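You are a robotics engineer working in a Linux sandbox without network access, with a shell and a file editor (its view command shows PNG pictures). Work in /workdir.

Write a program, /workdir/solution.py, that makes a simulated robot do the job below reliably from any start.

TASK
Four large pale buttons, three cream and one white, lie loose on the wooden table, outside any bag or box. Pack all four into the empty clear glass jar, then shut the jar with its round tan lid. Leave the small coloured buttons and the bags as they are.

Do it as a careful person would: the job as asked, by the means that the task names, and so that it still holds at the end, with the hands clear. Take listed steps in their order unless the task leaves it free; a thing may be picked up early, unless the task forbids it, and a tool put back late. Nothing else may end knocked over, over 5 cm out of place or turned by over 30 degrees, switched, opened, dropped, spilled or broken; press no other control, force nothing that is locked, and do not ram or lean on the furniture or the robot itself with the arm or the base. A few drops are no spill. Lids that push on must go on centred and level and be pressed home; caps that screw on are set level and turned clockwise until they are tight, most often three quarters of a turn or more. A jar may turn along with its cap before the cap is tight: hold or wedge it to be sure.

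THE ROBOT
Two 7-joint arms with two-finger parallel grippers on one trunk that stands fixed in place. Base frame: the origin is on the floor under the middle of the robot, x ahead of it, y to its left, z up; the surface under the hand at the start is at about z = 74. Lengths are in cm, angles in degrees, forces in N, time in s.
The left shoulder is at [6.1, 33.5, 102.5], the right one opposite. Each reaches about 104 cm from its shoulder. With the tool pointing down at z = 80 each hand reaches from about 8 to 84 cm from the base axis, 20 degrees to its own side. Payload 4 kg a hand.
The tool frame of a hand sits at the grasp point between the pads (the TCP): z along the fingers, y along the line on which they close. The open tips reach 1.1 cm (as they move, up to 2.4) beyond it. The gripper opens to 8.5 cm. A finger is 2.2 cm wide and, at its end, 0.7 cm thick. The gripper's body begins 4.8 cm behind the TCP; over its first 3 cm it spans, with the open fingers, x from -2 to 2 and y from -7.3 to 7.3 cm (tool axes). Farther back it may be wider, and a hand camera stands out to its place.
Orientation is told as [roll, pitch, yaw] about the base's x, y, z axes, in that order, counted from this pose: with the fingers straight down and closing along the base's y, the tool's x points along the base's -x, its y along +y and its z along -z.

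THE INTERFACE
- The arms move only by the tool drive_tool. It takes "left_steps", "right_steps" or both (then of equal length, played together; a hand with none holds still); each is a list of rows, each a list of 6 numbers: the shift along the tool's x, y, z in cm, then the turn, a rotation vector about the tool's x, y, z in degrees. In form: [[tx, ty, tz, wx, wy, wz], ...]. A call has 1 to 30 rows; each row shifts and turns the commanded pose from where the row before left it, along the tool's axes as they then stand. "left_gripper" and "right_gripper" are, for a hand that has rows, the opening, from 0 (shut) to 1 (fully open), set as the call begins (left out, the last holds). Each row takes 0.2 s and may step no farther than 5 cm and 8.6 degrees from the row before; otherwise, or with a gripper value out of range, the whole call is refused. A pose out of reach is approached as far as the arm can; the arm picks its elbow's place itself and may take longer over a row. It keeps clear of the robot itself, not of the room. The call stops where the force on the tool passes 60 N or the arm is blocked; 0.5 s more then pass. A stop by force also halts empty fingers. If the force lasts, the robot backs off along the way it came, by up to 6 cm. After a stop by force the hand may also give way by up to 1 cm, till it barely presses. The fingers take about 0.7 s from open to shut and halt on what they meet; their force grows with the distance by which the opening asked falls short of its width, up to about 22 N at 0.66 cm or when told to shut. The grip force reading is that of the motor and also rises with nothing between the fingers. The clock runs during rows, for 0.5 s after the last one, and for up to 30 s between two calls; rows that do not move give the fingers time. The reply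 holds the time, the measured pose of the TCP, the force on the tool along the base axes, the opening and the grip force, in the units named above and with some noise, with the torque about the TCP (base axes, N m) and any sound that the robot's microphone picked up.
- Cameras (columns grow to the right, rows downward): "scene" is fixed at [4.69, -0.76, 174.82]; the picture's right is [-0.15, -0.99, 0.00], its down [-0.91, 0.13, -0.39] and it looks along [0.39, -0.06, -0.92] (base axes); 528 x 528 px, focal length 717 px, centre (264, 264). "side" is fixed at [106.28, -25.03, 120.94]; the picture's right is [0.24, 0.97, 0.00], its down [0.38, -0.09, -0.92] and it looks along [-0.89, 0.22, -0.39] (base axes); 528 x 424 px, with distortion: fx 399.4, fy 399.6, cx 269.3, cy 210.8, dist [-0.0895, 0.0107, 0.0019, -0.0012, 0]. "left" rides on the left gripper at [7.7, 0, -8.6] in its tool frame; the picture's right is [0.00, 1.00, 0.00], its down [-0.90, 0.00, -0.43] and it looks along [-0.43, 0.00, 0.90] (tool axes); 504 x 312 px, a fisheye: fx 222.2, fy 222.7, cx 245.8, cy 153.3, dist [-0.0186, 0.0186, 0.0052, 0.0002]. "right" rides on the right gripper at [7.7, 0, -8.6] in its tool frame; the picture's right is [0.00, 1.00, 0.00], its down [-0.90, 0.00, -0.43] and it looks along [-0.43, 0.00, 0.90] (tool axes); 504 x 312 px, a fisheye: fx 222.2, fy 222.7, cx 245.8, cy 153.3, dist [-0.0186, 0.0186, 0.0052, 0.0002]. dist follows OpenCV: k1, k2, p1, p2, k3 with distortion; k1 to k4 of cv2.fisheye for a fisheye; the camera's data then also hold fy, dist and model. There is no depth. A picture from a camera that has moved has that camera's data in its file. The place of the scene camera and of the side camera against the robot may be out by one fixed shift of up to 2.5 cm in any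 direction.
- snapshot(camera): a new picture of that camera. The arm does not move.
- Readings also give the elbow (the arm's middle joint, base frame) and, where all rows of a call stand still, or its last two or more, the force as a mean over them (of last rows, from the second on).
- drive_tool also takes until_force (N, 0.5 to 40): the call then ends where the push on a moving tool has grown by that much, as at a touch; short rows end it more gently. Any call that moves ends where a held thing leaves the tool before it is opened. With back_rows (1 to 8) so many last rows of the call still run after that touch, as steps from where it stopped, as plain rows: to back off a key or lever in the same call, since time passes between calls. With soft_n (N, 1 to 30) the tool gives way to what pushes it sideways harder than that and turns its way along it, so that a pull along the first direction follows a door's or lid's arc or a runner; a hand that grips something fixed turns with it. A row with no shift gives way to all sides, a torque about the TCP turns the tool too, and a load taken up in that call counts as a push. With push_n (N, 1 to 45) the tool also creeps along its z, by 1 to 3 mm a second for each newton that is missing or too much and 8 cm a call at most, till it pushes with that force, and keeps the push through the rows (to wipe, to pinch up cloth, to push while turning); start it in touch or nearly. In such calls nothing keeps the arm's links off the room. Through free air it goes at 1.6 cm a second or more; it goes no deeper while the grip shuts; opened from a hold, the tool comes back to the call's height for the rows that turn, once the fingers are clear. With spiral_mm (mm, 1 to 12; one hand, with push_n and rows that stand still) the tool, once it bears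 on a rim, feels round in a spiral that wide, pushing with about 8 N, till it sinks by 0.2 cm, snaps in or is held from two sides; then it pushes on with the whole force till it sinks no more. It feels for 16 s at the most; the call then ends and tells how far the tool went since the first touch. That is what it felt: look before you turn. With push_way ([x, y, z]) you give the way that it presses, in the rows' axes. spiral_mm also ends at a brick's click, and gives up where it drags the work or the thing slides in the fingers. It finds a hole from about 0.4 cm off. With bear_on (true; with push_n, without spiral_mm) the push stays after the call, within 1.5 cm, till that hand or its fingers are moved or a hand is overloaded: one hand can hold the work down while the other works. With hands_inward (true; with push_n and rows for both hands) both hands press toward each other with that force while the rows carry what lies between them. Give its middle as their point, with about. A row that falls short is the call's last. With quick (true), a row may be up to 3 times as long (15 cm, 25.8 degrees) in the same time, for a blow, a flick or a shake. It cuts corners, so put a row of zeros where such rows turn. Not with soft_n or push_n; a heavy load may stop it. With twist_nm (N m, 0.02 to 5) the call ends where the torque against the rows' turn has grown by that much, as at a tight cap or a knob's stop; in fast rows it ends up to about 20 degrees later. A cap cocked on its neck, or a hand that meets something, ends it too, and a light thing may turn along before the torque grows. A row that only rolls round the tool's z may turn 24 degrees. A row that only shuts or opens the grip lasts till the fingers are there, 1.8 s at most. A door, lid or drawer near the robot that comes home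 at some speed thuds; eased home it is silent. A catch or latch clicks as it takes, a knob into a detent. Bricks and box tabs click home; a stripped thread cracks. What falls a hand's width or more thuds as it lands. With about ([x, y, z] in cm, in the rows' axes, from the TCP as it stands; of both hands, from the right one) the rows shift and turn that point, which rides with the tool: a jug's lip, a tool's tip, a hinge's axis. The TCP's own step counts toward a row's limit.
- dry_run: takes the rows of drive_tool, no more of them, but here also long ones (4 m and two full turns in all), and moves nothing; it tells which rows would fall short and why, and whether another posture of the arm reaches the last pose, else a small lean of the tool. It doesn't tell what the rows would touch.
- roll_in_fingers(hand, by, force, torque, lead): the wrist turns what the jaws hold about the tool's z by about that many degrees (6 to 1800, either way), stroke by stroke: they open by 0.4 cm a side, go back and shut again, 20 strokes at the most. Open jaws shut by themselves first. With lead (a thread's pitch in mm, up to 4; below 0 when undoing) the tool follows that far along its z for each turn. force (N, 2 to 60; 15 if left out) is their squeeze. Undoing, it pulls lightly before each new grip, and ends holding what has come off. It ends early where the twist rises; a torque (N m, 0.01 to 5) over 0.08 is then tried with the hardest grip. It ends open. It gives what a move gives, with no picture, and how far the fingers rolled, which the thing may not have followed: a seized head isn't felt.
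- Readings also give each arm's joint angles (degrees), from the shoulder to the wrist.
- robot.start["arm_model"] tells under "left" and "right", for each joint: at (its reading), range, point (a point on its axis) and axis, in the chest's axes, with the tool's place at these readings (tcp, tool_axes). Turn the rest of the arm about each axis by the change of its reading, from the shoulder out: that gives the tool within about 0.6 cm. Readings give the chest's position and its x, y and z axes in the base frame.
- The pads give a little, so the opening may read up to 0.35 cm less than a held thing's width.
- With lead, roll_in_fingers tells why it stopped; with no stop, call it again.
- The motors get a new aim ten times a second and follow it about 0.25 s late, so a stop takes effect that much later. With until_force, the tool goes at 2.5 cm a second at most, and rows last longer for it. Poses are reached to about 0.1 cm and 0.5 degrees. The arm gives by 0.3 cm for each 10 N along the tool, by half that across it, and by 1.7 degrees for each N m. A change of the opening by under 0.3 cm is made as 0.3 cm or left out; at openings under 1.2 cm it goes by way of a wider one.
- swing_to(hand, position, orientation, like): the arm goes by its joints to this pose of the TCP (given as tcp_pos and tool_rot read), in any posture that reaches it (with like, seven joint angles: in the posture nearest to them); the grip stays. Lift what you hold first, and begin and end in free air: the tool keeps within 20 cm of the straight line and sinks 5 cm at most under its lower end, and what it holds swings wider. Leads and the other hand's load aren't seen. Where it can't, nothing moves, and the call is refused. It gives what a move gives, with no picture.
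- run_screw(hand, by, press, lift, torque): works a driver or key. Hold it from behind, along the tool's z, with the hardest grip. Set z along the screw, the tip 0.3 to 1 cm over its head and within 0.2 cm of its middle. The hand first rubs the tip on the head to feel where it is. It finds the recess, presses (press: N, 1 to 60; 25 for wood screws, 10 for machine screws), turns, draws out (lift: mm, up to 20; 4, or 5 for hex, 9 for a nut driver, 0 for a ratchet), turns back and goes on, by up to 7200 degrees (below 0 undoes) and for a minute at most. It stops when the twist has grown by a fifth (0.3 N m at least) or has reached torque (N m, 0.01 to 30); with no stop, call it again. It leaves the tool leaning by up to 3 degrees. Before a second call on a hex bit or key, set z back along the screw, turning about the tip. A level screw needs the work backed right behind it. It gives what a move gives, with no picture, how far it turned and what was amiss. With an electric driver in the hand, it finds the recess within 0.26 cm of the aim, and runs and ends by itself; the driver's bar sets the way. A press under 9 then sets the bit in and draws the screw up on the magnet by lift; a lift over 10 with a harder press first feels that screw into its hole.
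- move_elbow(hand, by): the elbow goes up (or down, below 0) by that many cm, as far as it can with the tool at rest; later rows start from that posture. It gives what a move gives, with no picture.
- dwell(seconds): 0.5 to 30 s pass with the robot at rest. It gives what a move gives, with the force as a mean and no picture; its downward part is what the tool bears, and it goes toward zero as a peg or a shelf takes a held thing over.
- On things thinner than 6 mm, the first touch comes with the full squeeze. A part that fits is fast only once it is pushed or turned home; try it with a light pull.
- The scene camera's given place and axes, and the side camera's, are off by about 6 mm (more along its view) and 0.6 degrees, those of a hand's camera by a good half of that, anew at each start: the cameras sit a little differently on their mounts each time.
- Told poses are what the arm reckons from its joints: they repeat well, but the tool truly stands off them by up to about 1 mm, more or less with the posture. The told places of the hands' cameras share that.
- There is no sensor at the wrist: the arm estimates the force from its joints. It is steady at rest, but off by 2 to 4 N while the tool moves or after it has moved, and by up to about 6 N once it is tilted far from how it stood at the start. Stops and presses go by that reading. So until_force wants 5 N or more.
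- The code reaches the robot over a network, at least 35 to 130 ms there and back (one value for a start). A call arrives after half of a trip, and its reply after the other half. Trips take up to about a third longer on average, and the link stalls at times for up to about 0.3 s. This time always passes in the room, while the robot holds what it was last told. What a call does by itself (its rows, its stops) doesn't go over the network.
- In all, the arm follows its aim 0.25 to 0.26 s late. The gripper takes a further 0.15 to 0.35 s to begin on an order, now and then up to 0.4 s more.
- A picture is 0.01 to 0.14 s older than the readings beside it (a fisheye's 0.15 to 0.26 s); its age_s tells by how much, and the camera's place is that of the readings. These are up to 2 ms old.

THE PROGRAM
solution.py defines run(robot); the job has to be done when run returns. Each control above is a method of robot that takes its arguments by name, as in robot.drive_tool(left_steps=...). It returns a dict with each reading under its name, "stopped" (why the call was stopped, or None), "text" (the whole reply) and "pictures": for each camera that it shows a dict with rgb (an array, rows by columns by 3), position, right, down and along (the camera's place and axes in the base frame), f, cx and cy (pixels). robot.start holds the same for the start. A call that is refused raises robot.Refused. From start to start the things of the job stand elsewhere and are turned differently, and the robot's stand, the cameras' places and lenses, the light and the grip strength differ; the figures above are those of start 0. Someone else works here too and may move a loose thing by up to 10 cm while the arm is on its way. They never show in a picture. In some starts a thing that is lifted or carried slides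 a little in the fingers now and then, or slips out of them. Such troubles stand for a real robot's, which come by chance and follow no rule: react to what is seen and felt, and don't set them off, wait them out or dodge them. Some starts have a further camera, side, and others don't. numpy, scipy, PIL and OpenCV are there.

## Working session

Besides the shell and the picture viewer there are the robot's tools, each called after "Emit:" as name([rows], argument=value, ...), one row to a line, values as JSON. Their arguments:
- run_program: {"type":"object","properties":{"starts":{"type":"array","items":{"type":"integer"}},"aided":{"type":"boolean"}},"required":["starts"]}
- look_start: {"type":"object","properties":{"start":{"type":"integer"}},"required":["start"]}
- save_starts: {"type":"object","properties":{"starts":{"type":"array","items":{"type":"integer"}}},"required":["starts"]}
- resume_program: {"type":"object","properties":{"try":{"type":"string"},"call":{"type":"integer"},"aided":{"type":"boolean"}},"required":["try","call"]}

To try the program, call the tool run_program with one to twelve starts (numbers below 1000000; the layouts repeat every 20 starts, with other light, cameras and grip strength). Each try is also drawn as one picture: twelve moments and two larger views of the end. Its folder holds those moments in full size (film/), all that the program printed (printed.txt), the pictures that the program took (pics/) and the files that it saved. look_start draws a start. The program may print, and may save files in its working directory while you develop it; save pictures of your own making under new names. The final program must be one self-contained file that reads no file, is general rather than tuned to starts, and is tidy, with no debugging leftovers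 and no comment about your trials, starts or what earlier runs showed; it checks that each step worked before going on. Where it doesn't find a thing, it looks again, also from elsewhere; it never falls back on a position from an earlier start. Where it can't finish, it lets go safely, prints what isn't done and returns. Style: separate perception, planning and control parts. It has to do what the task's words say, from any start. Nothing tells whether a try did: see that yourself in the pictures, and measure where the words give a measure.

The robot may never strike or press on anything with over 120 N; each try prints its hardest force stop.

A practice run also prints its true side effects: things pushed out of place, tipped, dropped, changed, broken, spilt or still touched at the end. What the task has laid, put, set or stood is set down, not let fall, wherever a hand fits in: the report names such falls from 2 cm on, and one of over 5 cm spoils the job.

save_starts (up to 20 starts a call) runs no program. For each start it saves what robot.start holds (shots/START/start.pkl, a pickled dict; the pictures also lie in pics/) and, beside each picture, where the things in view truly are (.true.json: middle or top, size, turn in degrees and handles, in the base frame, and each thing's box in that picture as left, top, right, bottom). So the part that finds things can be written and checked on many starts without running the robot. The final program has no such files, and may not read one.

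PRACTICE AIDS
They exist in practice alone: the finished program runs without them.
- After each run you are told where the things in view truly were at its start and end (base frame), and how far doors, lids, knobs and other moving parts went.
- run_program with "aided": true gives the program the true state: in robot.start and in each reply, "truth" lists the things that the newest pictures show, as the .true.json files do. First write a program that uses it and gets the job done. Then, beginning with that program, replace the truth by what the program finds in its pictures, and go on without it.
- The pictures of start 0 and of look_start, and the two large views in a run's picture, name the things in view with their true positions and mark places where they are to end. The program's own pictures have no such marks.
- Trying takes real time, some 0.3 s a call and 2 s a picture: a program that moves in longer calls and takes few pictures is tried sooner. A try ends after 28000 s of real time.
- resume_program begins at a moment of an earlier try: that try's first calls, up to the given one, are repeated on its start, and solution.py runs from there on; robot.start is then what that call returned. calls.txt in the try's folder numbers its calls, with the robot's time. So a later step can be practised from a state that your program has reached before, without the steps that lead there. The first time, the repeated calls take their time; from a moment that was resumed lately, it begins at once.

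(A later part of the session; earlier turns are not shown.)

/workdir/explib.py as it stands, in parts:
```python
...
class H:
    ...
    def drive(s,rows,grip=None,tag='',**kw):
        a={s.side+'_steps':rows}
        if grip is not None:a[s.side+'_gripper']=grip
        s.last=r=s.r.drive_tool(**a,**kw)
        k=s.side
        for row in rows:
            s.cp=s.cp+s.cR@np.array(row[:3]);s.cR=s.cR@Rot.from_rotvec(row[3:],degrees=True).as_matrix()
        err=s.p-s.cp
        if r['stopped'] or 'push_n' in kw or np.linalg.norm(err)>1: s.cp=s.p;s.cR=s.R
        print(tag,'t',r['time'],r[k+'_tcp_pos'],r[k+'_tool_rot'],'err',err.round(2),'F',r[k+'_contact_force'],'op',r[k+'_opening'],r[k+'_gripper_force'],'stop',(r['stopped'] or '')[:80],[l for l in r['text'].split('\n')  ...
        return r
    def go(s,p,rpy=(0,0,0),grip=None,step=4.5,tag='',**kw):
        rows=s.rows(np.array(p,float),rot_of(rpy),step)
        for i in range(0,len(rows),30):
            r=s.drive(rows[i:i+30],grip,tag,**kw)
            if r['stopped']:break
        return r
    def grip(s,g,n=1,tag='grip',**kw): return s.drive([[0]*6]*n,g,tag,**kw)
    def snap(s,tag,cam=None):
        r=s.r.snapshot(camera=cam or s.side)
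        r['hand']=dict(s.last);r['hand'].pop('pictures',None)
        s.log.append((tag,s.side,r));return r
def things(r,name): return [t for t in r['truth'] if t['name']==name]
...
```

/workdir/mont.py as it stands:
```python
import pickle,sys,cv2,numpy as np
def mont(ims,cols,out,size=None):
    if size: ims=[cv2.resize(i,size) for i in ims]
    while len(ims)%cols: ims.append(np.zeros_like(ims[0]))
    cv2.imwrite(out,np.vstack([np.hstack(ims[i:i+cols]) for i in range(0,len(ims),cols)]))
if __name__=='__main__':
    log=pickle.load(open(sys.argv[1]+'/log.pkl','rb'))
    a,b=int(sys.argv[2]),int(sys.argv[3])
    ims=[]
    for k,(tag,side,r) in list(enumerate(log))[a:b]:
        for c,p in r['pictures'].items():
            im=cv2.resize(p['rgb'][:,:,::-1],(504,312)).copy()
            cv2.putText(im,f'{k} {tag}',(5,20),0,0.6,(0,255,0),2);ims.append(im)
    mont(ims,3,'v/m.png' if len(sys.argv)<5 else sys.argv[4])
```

View /workdir/v/m.png

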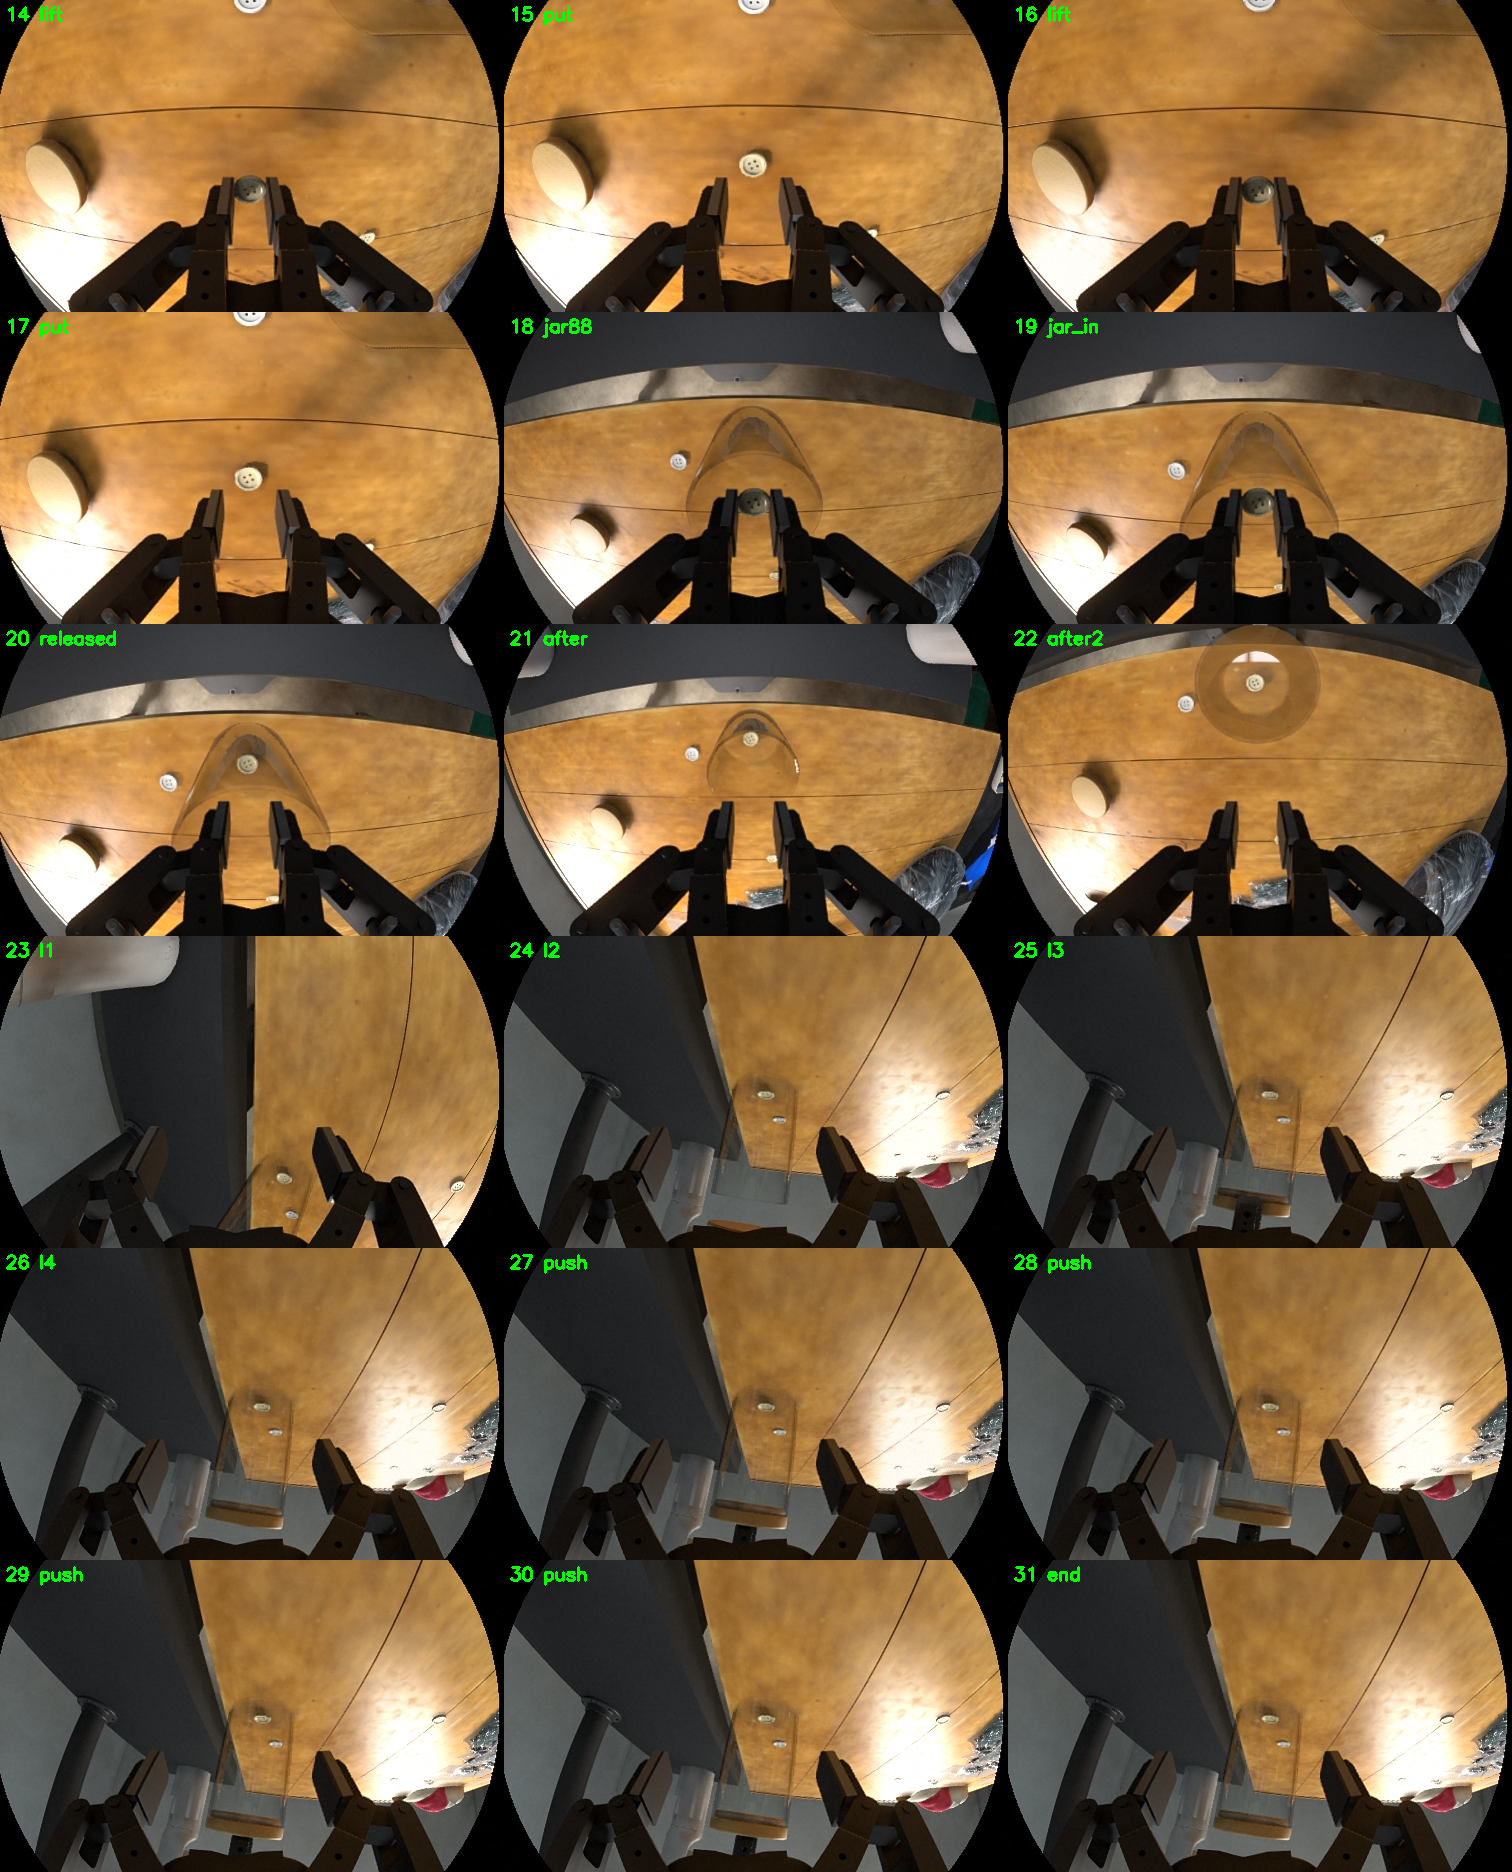

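```bash
cd /workdir; cat explib.py > solution.py; cat >> solution.py <<'EOF'
def run(robot):
    log=[]
    try:
        h=H(robot,'right',log);l=H(robot,'left',log)
        jar=np.array([24.8,4.7]);lid=np.array([40.,-23.])
        h.go([45,-22,100],grip=0.4)
        l.go([45,10,110],(0,0,-90))
        l.go([45,-2,115],(0,-50,-90))
        l.snap('side0')
        h.go([45,-22,100],(0,0,90));l.snap('front')
        h.grip(1);l.snap('front_open')
        l.go([45,10,110],(0,0,-90));l.go([35,40,110],(0,0,0))
        print(robot.dry_run(right_steps=[[0,0,0,0,0,90],[-60,0,0,0,0,0]])['text'])
        r=robot.dry_run(right_steps=[[0,0,0,0,0,90],[5,0,0,0,0,0]]);print(r)
        h.go([*lid,95],grip=1)
        h.go([*lid,78.5])
        h.go([*lid,76.2],step=0.3,until_force=6,tag='lid down')
        h.grip(0);h.snap('held')
        h.go([*lid,91]);h.go([*jar,91])
        for d in [(0,0),(0.1,0),(0.2,0),(0.3,0),(0.45,0),(0,0.1),(0,0.2),(0,0.3),(0,0.45)]:
            r=h.snap('x');j=np.array(things(r,'glass storage jar')[0]['centre'][:2])
            print('=====',d,j,things(r,'lid'))
            h.go([*(j+d),90.2])
            h.go([*(j+d),88],step=0.15,until_force=6,tag='lid touch')
            r=h.snap('y');print(things(r,'lid'),things(r,'glass storage jar'))
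            h.go([*(j+d),90.5])
        r=h.snap('x');j=np.array(things(r,'glass storage jar')[0]['centre'][:2])
        d=(0.35,0.1)
        h.go([*(j+d),88],step=0.15,until_force=6,tag='lid touch')
        r=h.drive([[0]*6]*3,tag='spiral',push_n=10,spiral_mm=5);print(r['text'])
        r=h.snap('y');print(things(r,'lid'),things(r,'glass storage jar'))
        for f in (15,20,25,30):
            r=h.drive([[0]*6]*4,tag='push%d'%f,push_n=f)
        r=h.snap('y');print(things(r,'lid'),things(r,'glass storage jar'))
        h.grip(1);h.go(h.cp+[0,0,5]);h.snap('end')
    finally:
        pickle.dump(log,open('log.pkl','wb'))
EOF
```

```text
(no output)
```

Emit:
run_program(starts=[0], aided=true)

```text
start 0: the program ran to its end; ended at 119 s after 76 calls; force stops 0; side effects: jar is still touched; picture: runs/004_start0/film.png
truly, at the start (base frame, cm): large button middle [58.7, -20.2, 74.2], turned 89.0 degrees; glass storage jar middle [24.8, 4.7, 80.6], turned 65.0 degrees; large button middle [27.1, -3.9, 74.2], turned -175.0 degrees; large button middle [48.0, 8.8, 74.2], turned -97.0 degrees; large button middle [39.1, -3.9, 74.2], turned -152.0 degrees; lid middle [40.0, -23.0, 75.0], turned 90.0 degrees; bag of safety pins middle [60.6, 10.6, 74.7], turned 90.0 degrees; bag of white labels middle [62.9, 11.3, 75.1], turned 90.0 degrees
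truly, at the end (base frame, cm): large button middle [58.7, -20.2, 74.2], turned 89.0 degrees; glass storage jar middle [24.9, 4.1, 82.8], turned 67.0 degrees; large button middle [27.1, -3.9, 74.2], turned -175.0 degrees; large button middle [48.0, 8.8, 74.2], turned -97.0 degrees; large button middle [39.1, -3.9, 74.2], turned -152.0 degrees; lid middle [40.4, -21.4, 75.0], turned 90.0 degrees; bag of safety pins middle [60.6, 10.6, 74.7], turned 90.0 degrees; bag of white labels middle [62.9, 11.3, 75.1], turned 90.0 degrees; bag of black cord ends middle [66.5, 2.1, 74.7], turned 90.0 degrees
 [0.3, 0.1, -0.2] err [-0.16  0.01 -0.43] F [-0.9, -0.7, -0.8] op 0.0 14.0 stop  []
lid touch t 83.7 [25.07, 4.83, 87.54] [0.2, 0.1, -0.3] err [-0.08  0.03 -0.46] F [-0.6, -0.2, 2.0] op 0.0 14.1 stop  []
spiral t 102.7 [25.12, 4.28, 84.34] [0.1, -0.3, 0.7] err [-0.03 -0.52 -3.66] F [0.9, 1.8, 7.4] op 0.0 11.7 stop  ['the right tool went since the first touch: [0.07, -0.54, 0.06]']
time: 102.7
left_tcp_pos: [34.98, 39.96, 110.02]
left_tool_rot: [-0.2, 0.1, -0.1]
left_contact_force: [1.9, -0.6, -1.7]
left_mean force: [1.85, -0.51, -1.7]
left_torque: [0.05, 0.19, -0.06]
left_opening: 8.53
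left_gripper_force: 0.1
left_joint angles: [-73.7, 43.3, -117.5, 97.0, 38.5, 103.0, 138.4]
left_elbow: [12.6, 60.7, 133.51]
right_tcp_pos: [25.12, 4.28, 84.34]
right_tool_rot: [0.1, -0.3, 0.7]
right_contact_force: [0.9, 1.8, 7.4]
right_mean force: [-1.09, -1.16, 7.67]
right_torque: [-0.21, -0.11, 0.13]
right_opening: 0.0
right_gripper_force: 11.7
right_joint angles: [20.8, 55.4, -74.0, 107.2, 59.4, 67.4, 63.9]
right_elbow: [38.41, -21.82, 126.92]
right joints allow a turn about the tool's z of: [330.0, -120.0]
the right tool went since the first touch: [0.07, -0.54, 0.06]
chest position: [0.01, -0.0, 102.47]
chest axes: [[1.0, 0.0, 0.0], [0.0, 1.0, 0.0], [0.0, 0.0, 1.0]]
[{'name': 'lid', 'centre': [40.4, -21.4, 75.0], 'size': [8.0, 8.0, 2.0], 'yaw': 90.0, 'tilt': 0, 'foot_top_z': [74.0, 76.0]}] [{'name': 'glass storage jar', 'centre': [25.1, 4.6, 80.7], 'size': [8.0, 8.0, 13.1], 'yaw': 68.0, 'tilt': 2, 'foot_top_z': [74.0, 87.4]}]
push15 t 104.2 [25.2, 4.32, 84.31] [-0.1, -0.4, 0.8] err [ 0.08  0.04 -0.03] F [1.0, 1.5, 14.6] op 0.0 12.1 stop  []
push20 t 105.8 [25.2, 4.35, 84.29] [-0.2, -0.5, 0.8] err [ 0.    0.03 -0.02] F [1.6, 1.7, 19.4] op 0.0 11.5 stop  []
push25 t 107.2 [25.22, 4.46, 84.27] [-0.5, -0.5, 0.8] err [ 0.02  0.11 -0.02] F [2.1, 1.0, 25.4] op 0.0 12.1 stop  []
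push30 t 108.5 [25.23, 4.48, 84.25] [-0.5, -0.6, 0.8] err [ 0.01  0.02 -0.02] F [2.3, 1.7, 29.4] op 0.0 12.1 stop  []
[{'name': 'lid', 'centre': [40.4, -21.4, 75.0], 'size': [8.0, 8.0, 2.0], 'yaw': 90.0, 'tilt': 0, 'foot_top_z': [74.0, 76.0]}] [{'name': 'glass storage jar', 'centre': [25.1, 4.7, 80.6], 'size': [8.0, 8.0, 13.1], 'yaw': 68.0, 'tilt': 1, 'foot_top_z': [74.0, 87.2]}]
grip t 117.1 [25.29, 4.77, 85.47] [-0.1, -0.9, 0.9] err [0.06 0.29 1.22] F [-0.2, -2.7, 25.1] op 4.29 0.0 stop  []
 t 118.8 [25.12, 4.12, 87.75] [0.2, 0.9, 0.0] err [-0.17 -0.65 -2.72] F [-1.2, -0.7, -1.5] op 4.23 0.0 stop  []
```

```bash
cd /workdir; cut -c1-230 runs/004_start0/printed.txt | head -36; python3 - <<'EOF'
import pickle,cv2
from mont import mont
log=pickle.load(open('runs/004_start0/log.pkl','rb'))
ims=[cv2.resize(list(r['pictures'].values())[0]['rgb'][:,:,::-1],None,fx=1.5,fy=1.5,interpolation=cv2.INTER_CUBIC) for t,s,r in log[:4]]
mont(ims,2,'v/m.png')
EOF
```

```text
 t 1.7 [44.96, -22.01, 100.0] [0.3, 0.2, -0.1] err [-0.04 -0.01 -0.  ] F [0.6, -1.4, 1.5] op 3.36 0.1 stop  []
 t 4.6 [44.69, 10.74, 110.37] [0.3, -0.2, -75.6] err [-0.31  0.74  0.37] F [1.1, 1.6, -0.3] op 8.53 0.0 stop  []
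 t 6.7 [47.56, -0.93, 115.43] [0.1, -50.1, -75.7] err [2.56 1.07 0.43] F [0.5, -0.7, -0.2] op 8.53 0.1 stop  []
 t 9.7 [44.93, -22.01, 99.93] [0.0, -0.3, 79.4] err [-0.07 -0.01 -0.07] F [-1.8, -1.1, 0.4] op 3.36 0.1 stop  []
grip t 11.8 [44.91, -22.0, 99.94] [-0.1, -0.2, 79.4] err [-0.09  0.   -0.06] F [-1.6, -1.1, 0.7] op 8.53 0.2 stop  []
 t 13.6 [45.98, 5.68, 112.09] [1.8, -20.1, -84.8] err [ 0.98 -4.32  2.09] F [-0.2, -0.6, -0.8] op 8.53 0.0 stop  []
 t 16.6 [35.05, 39.98, 110.01] [-0.3, 0.1, 0.0] err [ 0.05 -0.02  0.01] F [1.8, -0.4, 1.5] op 8.53 0.0 stop  []
right hand would fall short: row 2 (row 2: joint 4 at its end (1 is at the shoulder); short by 30.7 cm and 0.0 degrees; no clear posture reaches the last pose from here)
{'stopped': None, 'text': 'every row is in reach', 'every row is in reach': '', 'truth': [{'name': 'large button', 'centre': [58.7, -20.2, 74.2], 'size': [2.1, 2.0, 0.4], 'yaw': 89.0, 'tilt': 0, 'foot_top_z': [74.0, 74.4]}, {'name
 t 19.9 [39.82, -22.04, 94.93] [0.2, -0.2, -10.4] err [-0.18  0.96 -0.07] F [1.0, -0.6, 2.4] op 8.53 0.1 stop  []
 t 22.0 [39.92, -22.05, 78.43] [0.2, -0.2, -10.5] err [-0.08  0.95 -0.07] F [-1.4, -1.0, 1.6] op 8.53 0.1 stop  []
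lid down t 23.9 [39.97, -22.08, 77.1] [0.1, -0.2, -10.5] err [-0.03  0.92  0.9 ] F [-0.5, -0.2, 2.1] op 8.53 0.1 stop stopped in row 6 (right hand): the force on the tool changed by as much as was a []
grip t 26.3 [40.27, -21.9, 78.42] [0.0, -0.3, -10.5] err [0.3  0.18 1.32] F [-0.1, -1.3, 0.2] op 0.0 13.5 stop stopped in row 1 (right hand): the held thing left the tool; the commanded pose  []
 t 28.4 [39.93, -23.05, 90.99] [0.2, 0.1, -0.3] err [-0.07 -0.05 -0.01] F [-0.5, -0.1, 0.1] op 0.0 13.3 stop  []
 t 30.8 [24.68, 4.76, 90.97] [0.0, 0.1, -0.3] err [-0.12  0.06 -0.03] F [-1.3, -1.5, 0.3] op 0.0 14.0 stop  []
===== (0, 0) [24.8  4.7] [{'name': 'lid', 'centre': [40.4, -21.4, 75.0], 'size': [8.0, 8.0, 2.0], 'yaw': 90.0, 'tilt': 0, 'foot_top_z': [74.0, 76.0]}]
 t 31.6 [24.68, 4.75, 90.24] [0.2, 0.1, -0.2] err [-0.12  0.05  0.04] F [-0.7, -1.3, 2.0] op 0.0 13.9 stop  []
lid touch t 35.2 [24.69, 4.72, 87.93] [0.2, 0.1, -0.2] err [-0.11  0.02 -0.07] F [-0.3, -1.4, 1.8] op 0.0 14.4 stop  []
[{'name': 'lid', 'centre': [40.4, -21.4, 75.0], 'size': [8.0, 8.0, 2.0], 'yaw': 90.0, 'tilt': 0, 'foot_top_z': [74.0, 76.0]}] [{'name': 'glass storage jar', 'centre': [24.8, 4.7, 80.6], 'size': [8.0, 8.0, 13.1], 'yaw': 65.0, 'tilt
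 t 36.3 [24.67, 4.68, 90.46] [0.3, 0.1, -0.3] err [-0.13 -0.02 -0.04] F [-1.1, -1.3, -0.7] op 0.0 14.0 stop  []
===== (0.1, 0) [24.8  4.7] [{'name': 'lid', 'centre': [40.4, -21.4, 75.0], 'size': [8.0, 8.0, 2.0], 'yaw': 90.0, 'tilt': 0, 'foot_top_z': [74.0, 76.0]}]
 t 37.2 [24.79, 4.65, 90.15] [0.2, 0.1, -0.3] err [-0.11 -0.05 -0.05] F [-1.3, -1.1, 1.0] op 0.0 14.3 stop  []
lid touch t 40.8 [24.82, 4.72, 87.91] [0.2, 0.1, -0.2] err [-0.08  0.02 -0.09] F [-2.2, -1.8, 0.8] op 0.0 13.7 stop  []
[{'name': 'lid', 'centre': [40.4, -21.4, 75.0], 'size': [8.0, 8.0, 2.0], 'yaw': 90.0, 'tilt': 0, 'foot_top_z': [74.0, 76.0]}] [{'name': 'glass storage jar', 'centre': [24.8, 4.7, 80.6], 'size': [8.0, 8.0, 13.1], 'yaw': 65.0, 'tilt
 t 41.7 [24.82, 4.69, 90.43] [0.3, 0.1, -0.3] err [-0.08 -0.01 -0.07] F [-1.7, -1.3, 0.3] op 0.0 14.0 stop  []
===== (0.2, 0) [24.8  4.7] [{'name': 'lid', 'centre': [40.4, -21.4, 75.0], 'size': [8.0, 8.0, 2.0], 'yaw': 90.0, 'tilt': 0, 'foot_top_z': [74.0, 76.0]}]
 t 42.6 [24.9, 4.71, 90.04] [0.2, 0.1, -0.3] err [-0.1   0.01 -0.16] F [-2.1, -1.2, 1.1] op 0.0 13.9 stop  []
lid touch t 46.2 [24.94, 4.72, 87.86] [0.2, 0.1, -0.2] err [-0.06  0.02 -0.14] F [-0.6, -1.6, 1.8] op 0.0 13.8 stop  []
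[{'name': 'lid', 'centre': [40.4, -21.4, 75.0], 'size': [8.0, 8.0, 2.0], 'yaw': 90.0, 'tilt': 0, 'foot_top_z': [74.0, 76.0]}] [{'name': 'glass storage jar', 'centre': [24.8, 4.7, 80.6], 'size': [8.0, 8.0, 13.1], 'yaw': 65.0, 'tilt
 t 47.1 [24.89, 4.67, 90.37] [0.3, 0.1, -0.3] err [-0.11 -0.03 -0.13] F [-1.0, -0.6, -0.1] op 0.0 13.9 stop  []
===== (0.3, 0) [24.8  4.7] [{'name': 'lid', 'centre': [40.4, -21.4, 75.0], 'size': [8.0, 8.0, 2.0], 'yaw': 90.0, 'tilt': 0, 'foot_top_z': [74.0, 76.0]}]
 t 48.0 [25.02, 4.69, 90.03] [0.2, 0.1, -0.3] err [-0.08 -0.01 -0.17] F [-0.5, -0.5, 1.7] op 0.0 14.3 stop  []
lid touch t 51.6 [25.02, 4.71, 87.82] [0.2, 0.1, -0.2] err [-0.08  0.01 -0.18] F [-1.1, -1.2, 1.7] op 0.0 13.6 stop  []
[{'name': 'lid', 'centre': [40.4, -21.4, 75.0], 'size': [8.0, 8.0, 2.0], 'yaw': 90.0, 'tilt': 0, 'foot_top_z': [74.0, 76.0]}] [{'name': 'glass storage jar', 'centre': [24.8, 4.7, 80.6], 'size': [8.0, 8.0, 13.1], 'yaw': 65.0, 'tilt
 t 52.5 [24.98, 4.68, 90.35] [0.3, 0.1, -0.3] err [-0.12 -0.02 -0.15] F [-0.3, -1.1, -0.7] op 0.0 14.2 stop  []
===== (0.45, 0) [24.8  4.7] [{'name': 'lid', 'centre': [40.4, -21.4, 75.0], 'size': [8.0, 8.0, 2.0], 'yaw': 90.0, 'tilt': 0, 'foot_top_z': [74.0, 76.0]}]
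```

View /workdir/v/m.png

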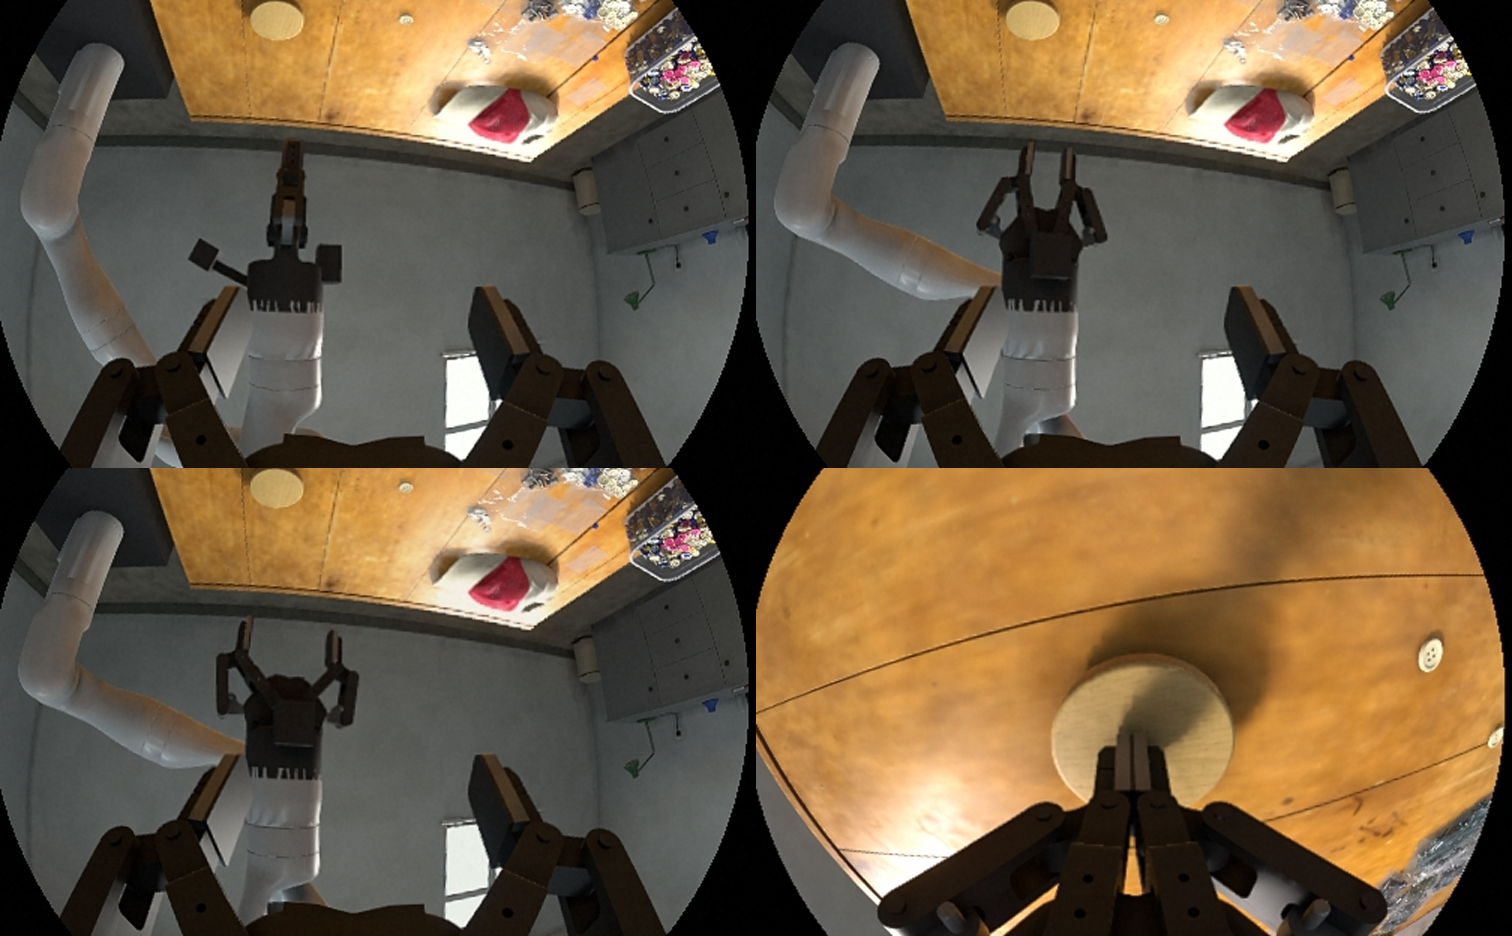

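```bash
cd /workdir; cat > cam.py <<'EOF'
import numpy as np,cv2
def project(p,X):
    X=np.asarray(X,float);A=np.array([p['right'],p['down'],p['along']]);q=(X-p['position'])@A.T
    fx=p['f'];fy=p.get('fy',fx);m=p.get('model')
    if m=='fisheye':
        r=np.hypot(q[...,0],q[...,1]);t=np.arctan2(r,q[...,2]);k=p['dist'];t2=t*t
        d=t*(1+t2*(k[0]+t2*(k[1]+t2*(k[2]+t2*k[3]))))/np.maximum(r,1e-9);x=q[...,0]*d;y=q[...,1]*d
    else:
        x=q[...,0]/q[...,2];y=q[...,1]/q[...,2]
        if m:
            k1,k2,p1,p2,k3=p['dist'];r2=x*x+y*y;s=1+r2*(k1+r2*(k2+r2*k3))
            x,y=x*s+2*p1*x*y+p2*(r2+2*x*x),y*s+p1*(r2+2*y*y)+2*p2*x*y
    return np.stack([fx*x+p['cx'],fy*y+p['cy']],-1)
EOF
python3 - <<'EOF'
import pickle,cv2,numpy as np
from cam import project
log=pickle.load(open('runs/004_start0/log.pkl','rb'))
out=[]
for k in range(3):
    p=log[k][2]['pictures']['left']
    u,v=np.meshgrid(np.arange(-12,12,0.05),np.arange(32,-4,-0.05))
    X=np.stack([45+u,-22+0*u,100+v],-1)
    m=project(p,X).astype(np.float32)
    im=cv2.remap(p['rgb'][:,:,::-1],m[...,0],m[...,1],cv2.INTER_CUBIC)
    im=(255*(im/255.)**0.6).astype(np.uint8)
    for g in range(-12,12,2): cv2.line(im,((g+12)*20,0),((g+12)*20,720),(0,120,0),1);cv2.putText(im,str(g),((g+12)*20,12),0,0.4,(0,255,255))
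    for g in range(-4,32,2): cv2.line(im,(0,(32-g)*20),(480,(32-g)*20),(0,120,0),1);cv2.putText(im,str(g),(0,(32-g)*20),0,0.4,(0,255,255))
    out.append(im)
cv2.imwrite('v/m.png',np.hstack(out))
print(log[0][2]['hand']['text'])
EOF
```

```text
time: 6.7
left_tcp_pos: [47.56, -0.93, 115.43]
left_tool_rot: [0.1, -50.1, -75.7]
left_contact_force: [0.5, -0.7, -0.2]
left_torque: [0.08, 0.03, 0.08]
left_opening: 8.53
left_gripper_force: 0.1
left_joint angles: [-18.9, 71.1, -130.4, 95.2, 75.5, 76.9, 166.2]
left_elbow: [43.0, 47.3, 116.49]
right_tcp_pos: [44.95, -22.03, 100.0]
right_tool_rot: [0.3, 0.2, -0.1]
right_contact_force: [0.6, -1.7, 1.3]
right_torque: [0.15, 0.08, 0.02]
right_opening: 3.36
right_gripper_force: 0.0
right_joint angles: [-31.2, 34.9, -75.6, 95.1, 34.2, 77.5, 130.1]
right_elbow: [25.6, -46.1, 137.4]
left joints allow a turn about the tool's z of: [10.0, -360.0]
chest position: [0.01, -0.0, 102.47]
chest axes: [[1.0, 0.0, 0.0], [0.0, 1.0, 0.0], [0.0, 0.0, 1.0]]
```

View /workdir/v/m.png

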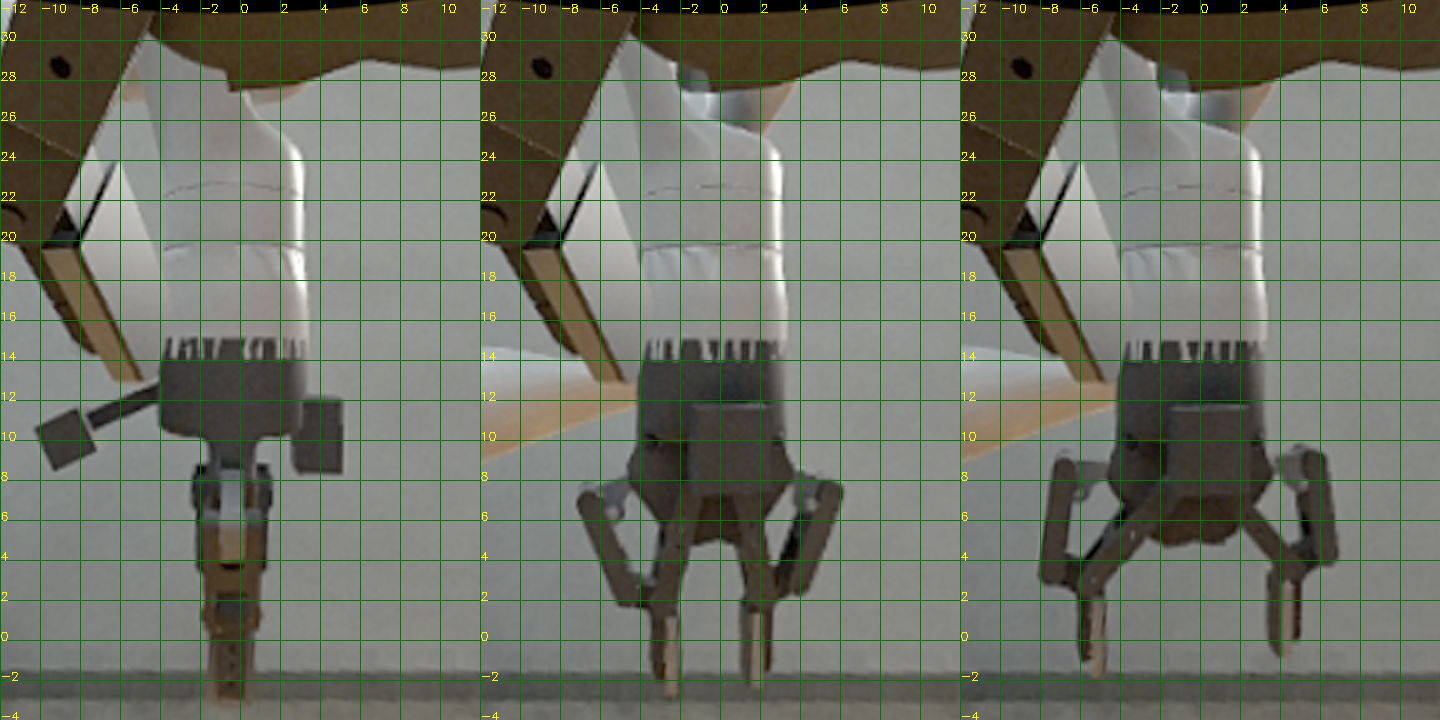

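```bash
cd /workdir; python3 - <<'EOF'
s=open('explib.py').read()
s=s.replace("if r['stopped'] or 'push_n' in kw or np.linalg.norm(err)>1: s.cp=s.p;s.cR=s.R",
"""ang=np.degrees(Rot.from_matrix(s.cR.T@s.R).magnitude())
        if r['stopped'] or 'push_n' in kw or np.linalg.norm(err)>0.35 or ang>1.5: s.cp=s.p;s.cR=s.R
        else: s.cp=s.cp+0.4*err;s.cR=s.cR@Rot.from_rotvec(0.4*Rot.from_matrix(s.cR.T@s.R).as_rotvec()).as_matrix()""")
s=s.replace("if not l.startswith(('left','right','chest','time','stopped'))","if not l.startswith(('left_','right_','chest','time','stopped','left joints','right joints'))")
open('explib.py','w').write(s)
EOF
cat explib.py > solution.py; cat >> solution.py <<'EOF'
def brief(r): return [(t['centre'],t['tilt']) for n in ('lid','glass storage jar') for t in things(r,n)]
def run(robot):
    log=[]
    try:
        h=H(robot,'right',log);l=H(robot,'left',log)
        jar=np.array([24.8,4.7]);lid=np.array([40.,-23.])
        l.go([35,40,110],(0,0,0))
        h.go([*lid,95],grip=1)
        h.go([*lid,78.5]);h.go([*lid,78.0])
        h.go([*lid,76.2],step=0.3,until_force=6,tag='lid down')
        h.grip(0);h.snap('held')
        h.go([*lid,91]);h.go([*jar,91])
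        for d in [(0,0),(0.15,0),(0.3,0),(0.45,0),(0,0.15),(0,0.3),(0,0.45)]:
            r=h.snap('x');j=np.array(things(r,'glass storage jar')[0]['centre'][:2])
            print('=====',d,brief(r))
            h.go([*(j+d),90.0])
            h.go([*(j+d),88],step=0.15,until_force=6,tag='lid touch')
            r=h.snap('y');print(brief(r))
            h.go([*(j+d),90.3])
        r=h.snap('x');j=np.array(things(r,'glass storage jar')[0]['centre'][:2])
        d=(0.45,0.1)
        h.go([*(j+d),90.0])
        h.go([*(j+d),88],step=0.15,until_force=6,tag='lid touch')
        r=h.snap('y');print(brief(r))
        r=h.drive([[0]*6]*3,tag='spiral',push_n=10,spiral_mm=6)
        r=h.snap('y');print(brief(r))
        for f in (15,20,25,30):
            r=h.drive([[0]*6]*4,tag='push%d'%f,push_n=f)
        r=h.snap('y');print(brief(r))
        h.go(h.cp+[0,0,0.1]);h.grip(1);h.go(h.cp+[0,0,5]);h.snap('end')
    finally:
        pickle.dump(log,open('log.pkl','wb'))
EOF
```

```text
(no output)
```

Emit:
run_program(starts=[0], aided=true)

```text
start 0: the program ran to its end; ended at 76 s after 59 calls; force stops 0; side effects: none; picture: runs/005_start0/film.png
truly, at the start (base frame, cm): large button middle [58.7, -20.2, 74.2], turned 89.0 degrees; glass storage jar middle [24.8, 4.7, 80.6], turned 65.0 degrees; large button middle [27.1, -3.9, 74.2], turned -175.0 degrees; large button middle [48.0, 8.8, 74.2], turned -97.0 degrees; large button middle [39.1, -3.9, 74.2], turned -152.0 degrees; lid middle [40.0, -23.0, 75.0], turned 90.0 degrees; bag of safety pins middle [60.6, 10.6, 74.7], turned 90.0 degrees; bag of white labels middle [62.9, 11.3, 75.1], turned 90.0 degrees
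truly, at the end (base frame, cm): large button middle [58.7, -20.2, 74.2], turned 89.0 degrees; glass storage jar middle [25.1, 5.0, 80.6], turned 65.0 degrees; large button middle [27.1, -3.9, 74.2], turned -175.0 degrees; large button middle [48.0, 8.8, 74.2], turned -97.0 degrees; large button middle [39.1, -3.9, 74.2], turned -152.0 degrees; lid middle [25.6, 5.0, 87.8], turned 101.0 degrees; bag of safety pins middle [60.6, 10.6, 74.7], turned 90.0 degrees; bag of white labels middle [62.9, 11.3, 75.1], turned 90.0 degrees; bag of black cord ends middle [66.5, 2.1, 74.7], turned 90.0 degrees
.8], 2), ([25.0, 4.7, 80.6], 0)]
 t 39.8 [24.97, 5.02, 89.98] [0.1, 0.0, -0.1] err [-0.03  0.02 -0.02] F [-1.4, -1.7, 0.4] op 7.83 19.3 stop  []
lid touch t 41.6 [25.0, 5.04, 89.69] [0.4, 0.2, -0.1] err [0.   0.04 1.69] F [-2.6, -0.9, 0.6] op 7.83 19.7 stop stopped in row 6 (right hand): the force on the tool changed by as much as was a []
[([25.0, 5.0, 88.1], 0), ([25.0, 4.7, 80.6], 0)]
 t 42.5 [24.96, 4.91, 90.27] [-0.2, -0.3, -0.1] err [-0.04 -0.09 -0.03] F [-1.5, -0.8, -0.5] op 7.83 19.2 stop  []
===== (0, 0.45) [([24.9, 4.9, 88.7], 1), ([25.0, 4.7, 80.6], 0)]
 t 43.4 [24.96, 5.13, 90.05] [-0.2, -0.2, -0.1] err [-0.04 -0.02  0.05] F [-2.1, -1.6, 0.9] op 7.83 19.1 stop  []
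lid touch t 45.1 [24.94, 5.19, 89.71] [-0.1, -0.1, 0.0] err [-0.06  0.04  1.71] F [-1.7, -1.3, 1.2] op 7.83 19.4 stop stopped in row 6 (right hand): the force on the tool changed by as much as was a []
[([24.9, 5.2, 88.1], 0), ([25.0, 4.7, 80.6], 0)]
 t 46.1 [25.04, 5.09, 90.33] [0.0, 0.2, 0.0] err [ 0.04 -0.06  0.03] F [-1.6, -0.9, -1.4] op 7.83 19.2 stop  []
 t 47.0 [25.49, 4.74, 89.98] [0.0, 0.3, 0.0] err [ 0.04 -0.06 -0.02] F [-2.6, -0.3, 0.2] op 7.83 19.0 stop  []
lid touch t 48.6 [25.51, 4.81, 89.69] [0.0, 0.2, 0.0] err [0.06 0.01 1.69] F [-0.8, -0.2, 1.8] op 7.83 19.3 stop stopped in row 5 (right hand): the force on the tool changed by as much as was a []
[([25.5, 4.8, 88.1], 0), ([25.0, 4.7, 80.6], 0)]
spiral t 65.9 [25.87, 4.95, 89.23] [0.9, -0.8, 1.2] err [ 0.36  0.14 -0.46] F [-3.7, 0.0, 6.6] op 7.83 19.4 stop  ['the right tool went since the first touch: [0.34, 0.11, -0.44]']
[([25.9, 5.0, 87.9], 11), ([25.3, 4.9, 80.7], 2)]
push15 t 67.5 [25.76, 4.91, 89.08] [0.9, -1.0, 1.2] err [-0.11 -0.04 -0.15] F [-4.3, -0.3, 13.2] op 7.83 19.5 stop  []
push20 t 68.8 [25.76, 4.93, 88.55] [0.7, -0.8, 1.1] err [ 0.    0.02 -0.53] F [-3.8, -1.1, 16.4] op 7.83 19.4 stop  []
push25 t 70.2 [25.68, 4.93, 88.47] [0.2, -0.8, 1.1] err [-0.08  0.   -0.08] F [-5.8, -2.6, 24.9] op 7.83 19.1 stop  []
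push30 t 71.6 [25.61, 4.96, 88.48] [0.1, -0.8, 1.1] err [-0.07  0.03  0.01] F [-6.9, -3.2, 29.1] op 7.83 19.3 stop  []
[([25.5, 5.0, 87.8], 14), ([25.1, 4.9, 80.6], 0)]
 t 72.5 [25.67, 5.02, 88.44] [0.0, -0.1, 0.2] err [ 0.06  0.06 -0.14] F [-6.6, -3.1, 26.3] op 7.83 19.0 stop  []
grip t 74.6 [25.7, 5.01, 88.46] [0.0, -0.1, 0.1] err [ 0.07  0.03 -0.06] F [-1.3, -0.9, 0.4] op 8.53 0.1 stop  []
 t 75.8 [25.92, 4.67, 92.27] [0.5, -0.2, 0.1] err [ 0.26 -0.32 -1.23] F [-0.3, -1.5, 0.3] op 8.53 0.1 stop  []
```

```bash
cd /workdir; cut -c1-250 runs/005_start0/printed.txt | grep -v "^ t" | sed 's/stopped in row.*was a//; s/stopped in row.*was  //'
```

```text
lid down t 10.6 [40.0, -23.01, 76.2] [0.0, 0.0, 0.0] err [-0.   -0.01 -0.  ] F [0.2, -0.3, 1.4] op 8.53 0.0 stop  []
grip t 12.3 [40.02, -23.02, 76.25] [0.1, 0.0, 0.0] err [ 0.02 -0.02  0.05] F [0.1, -0.3, 1.2] op 8.0 21.5 stop  []
===== (0, 0) [([24.9, 4.6, 89.7], 0), ([24.8, 4.7, 80.6], 0)]
lid touch t 20.4 [24.89, 4.62, 88.72] [0.0, -0.1, 0.0] err [ 0.09 -0.08  0.72] F [-0.5, -0.2, 2.2] op 7.89 20.0 stop []
[([24.9, 4.6, 87.5], 0), ([24.9, 4.6, 80.6], 0)]
===== (0.15, 0) [([24.7, 4.7, 89.1], 0), ([24.9, 4.6, 80.6], 0)]
lid touch t 26.0 [24.97, 4.65, 88.73] [0.1, -0.1, 0.0] err [-0.08  0.05  0.73] F [-0.9, -0.8, 1.9] op 7.89 19.5 stop []
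[([25.0, 4.7, 87.5], 0), ([25.0, 4.6, 80.6], 0)]
===== (0.3, 0) [([25.1, 4.6, 89.1], 0), ([25.0, 4.6, 80.6], 0)]
lid touch t 29.6 [25.28, 4.59, 89.6] [0.0, 0.0, 0.0] err [-0.02 -0.01  1.6 ] F [-0.5, -0.2, 1.8] op 7.83 19.3 stop  []
[([25.3, 4.6, 88.0], 4), ([25.0, 4.6, 80.6], 0)]
===== (0.45, 0) [([25.3, 4.6, 88.7], 4), ([25.0, 4.6, 80.6], 0)]
lid touch t 33.4 [25.53, 4.65, 89.63] [0.1, 0.0, 0.0] err [0.08 0.05 1.63] F [-1.5, -0.7, 2.6] op 7.83 19.2 stop  []
[([25.5, 4.6, 88.0], 4), ([25.0, 4.6, 80.6], 0)]
===== (0, 0.15) [([25.4, 4.5, 88.6], 4), ([25.0, 4.6, 80.6], 0)]
lid touch t 38.0 [25.03, 4.73, 89.11] [-0.4, 0.1, -0.1] err [ 0.03 -0.02  1.11] F [-0.3, -1.9, 1.9] op 7.83 19.1 stop []
[([25.0, 4.7, 87.6], 2), ([25.0, 4.7, 80.6], 0)]
===== (0, 0.3) [([24.9, 4.7, 88.8], 2), ([25.0, 4.7, 80.6], 0)]
lid touch t 41.6 [25.0, 5.04, 89.69] [0.4, 0.2, -0.1] err [0.   0.04 1.69] F [-2.6, -0.9, 0.6] op 7.83 19.7 stop  []
[([25.0, 5.0, 88.1], 0), ([25.0, 4.7, 80.6], 0)]
===== (0, 0.45) [([24.9, 4.9, 88.7], 1), ([25.0, 4.7, 80.6], 0)]
lid touch t 45.1 [24.94, 5.19, 89.71] [-0.1, -0.1, 0.0] err [-0.06  0.04  1.71] F [-1.7, -1.3, 1.2] op 7.83 19.4 stop  []
[([24.9, 5.2, 88.1], 0), ([25.0, 4.7, 80.6], 0)]
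lid touch t 48.6 [25.51, 4.81, 89.69] [0.0, 0.2, 0.0] err [0.06 0.01 1.69] F [-0.8, -0.2, 1.8] op 7.83 19.3 stop  []
[([25.5, 4.8, 88.1], 0), ([25.0, 4.7, 80.6], 0)]
spiral t 65.9 [25.87, 4.95, 89.23] [0.9, -0.8, 1.2] err [ 0.36  0.14 -0.46] F [-3.7, 0.0, 6.6] op 7.83 19.4 stop  ['the right tool went since the first touch: [0.34, 0.11, -0.44]']
[([25.9, 5.0, 87.9], 11), ([25.3, 4.9, 80.7], 2)]
push15 t 67.5 [25.76, 4.91, 89.08] [0.9, -1.0, 1.2] err [-0.11 -0.04 -0.15] F [-4.3, -0.3, 13.2] op 7.83 19.5 stop  []
push20 t 68.8 [25.76, 4.93, 88.55] [0.7, -0.8, 1.1] err [ 0.    0.02 -0.53] F [-3.8, -1.1, 16.4] op 7.83 19.4 stop  []
push25 t 70.2 [25.68, 4.93, 88.47] [0.2, -0.8, 1.1] err [-0.08  0.   -0.08] F [-5.8, -2.6, 24.9] op 7.83 19.1 stop  []
push30 t 71.6 [25.61, 4.96, 88.48] [0.1, -0.8, 1.1] err [-0.07  0.03  0.01] F [-6.9, -3.2, 29.1] op 7.83 19.3 stop  []
[([25.5, 5.0, 87.8], 14), ([25.1, 4.9, 80.6], 0)]
grip t 74.6 [25.7, 5.01, 88.46] [0.0, -0.1, 0.1] err [ 0.07  0.03 -0.06] F [-1.3, -0.9, 0.4] op 8.53 0.1 stop  []
```

```bash
cd /workdir; ls . runs; head -c 600 runs/005_start0/printed.txt
```

```text
.:
cam.py
explib.py
mont.py
pics
runs
shots
solution.py
start0
v

runs:
002_start0
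003_start0
004_start0
005_start0
 t 4.8 [35.01, 39.94, 110.01] [-0.1, -0.3, 0.0] err [ 0.01 -0.06  0.01] F [0.5, -1.0, -1.0] op 8.53 0.0 stop  []
 t 6.4 [39.91, -22.95, 94.97] [0.0, 0.0, 0.1] err [-0.09  0.05 -0.03] F [-0.5, -2.1, -0.2] op 8.53 0.0 stop  []
 t 7.8 [39.97, -22.93, 78.46] [0.0, 0.1, 0.0] err [-0.03  0.07 -0.04] F [-0.6, -1.5, 2.1] op 8.53 0.0 stop  []
 t 8.6 [39.98, -22.98, 78.03] [0.0, 0.0, 0.0] err [-0.02  0.02  0.03] F [0.2, -0.5, 1.9] op 8.53 0.1 stop  []
lid down t 10.6 [40.0, -23.01, 76.2] [0.0, 0.0, 0.0] err [-0.   -0.01 -0.  ] F [0.2, -0.3, 1.4] op 8.53 0.0 stop  []
grip t 12.3 [40.02, -23.02, 76.25] [0
```

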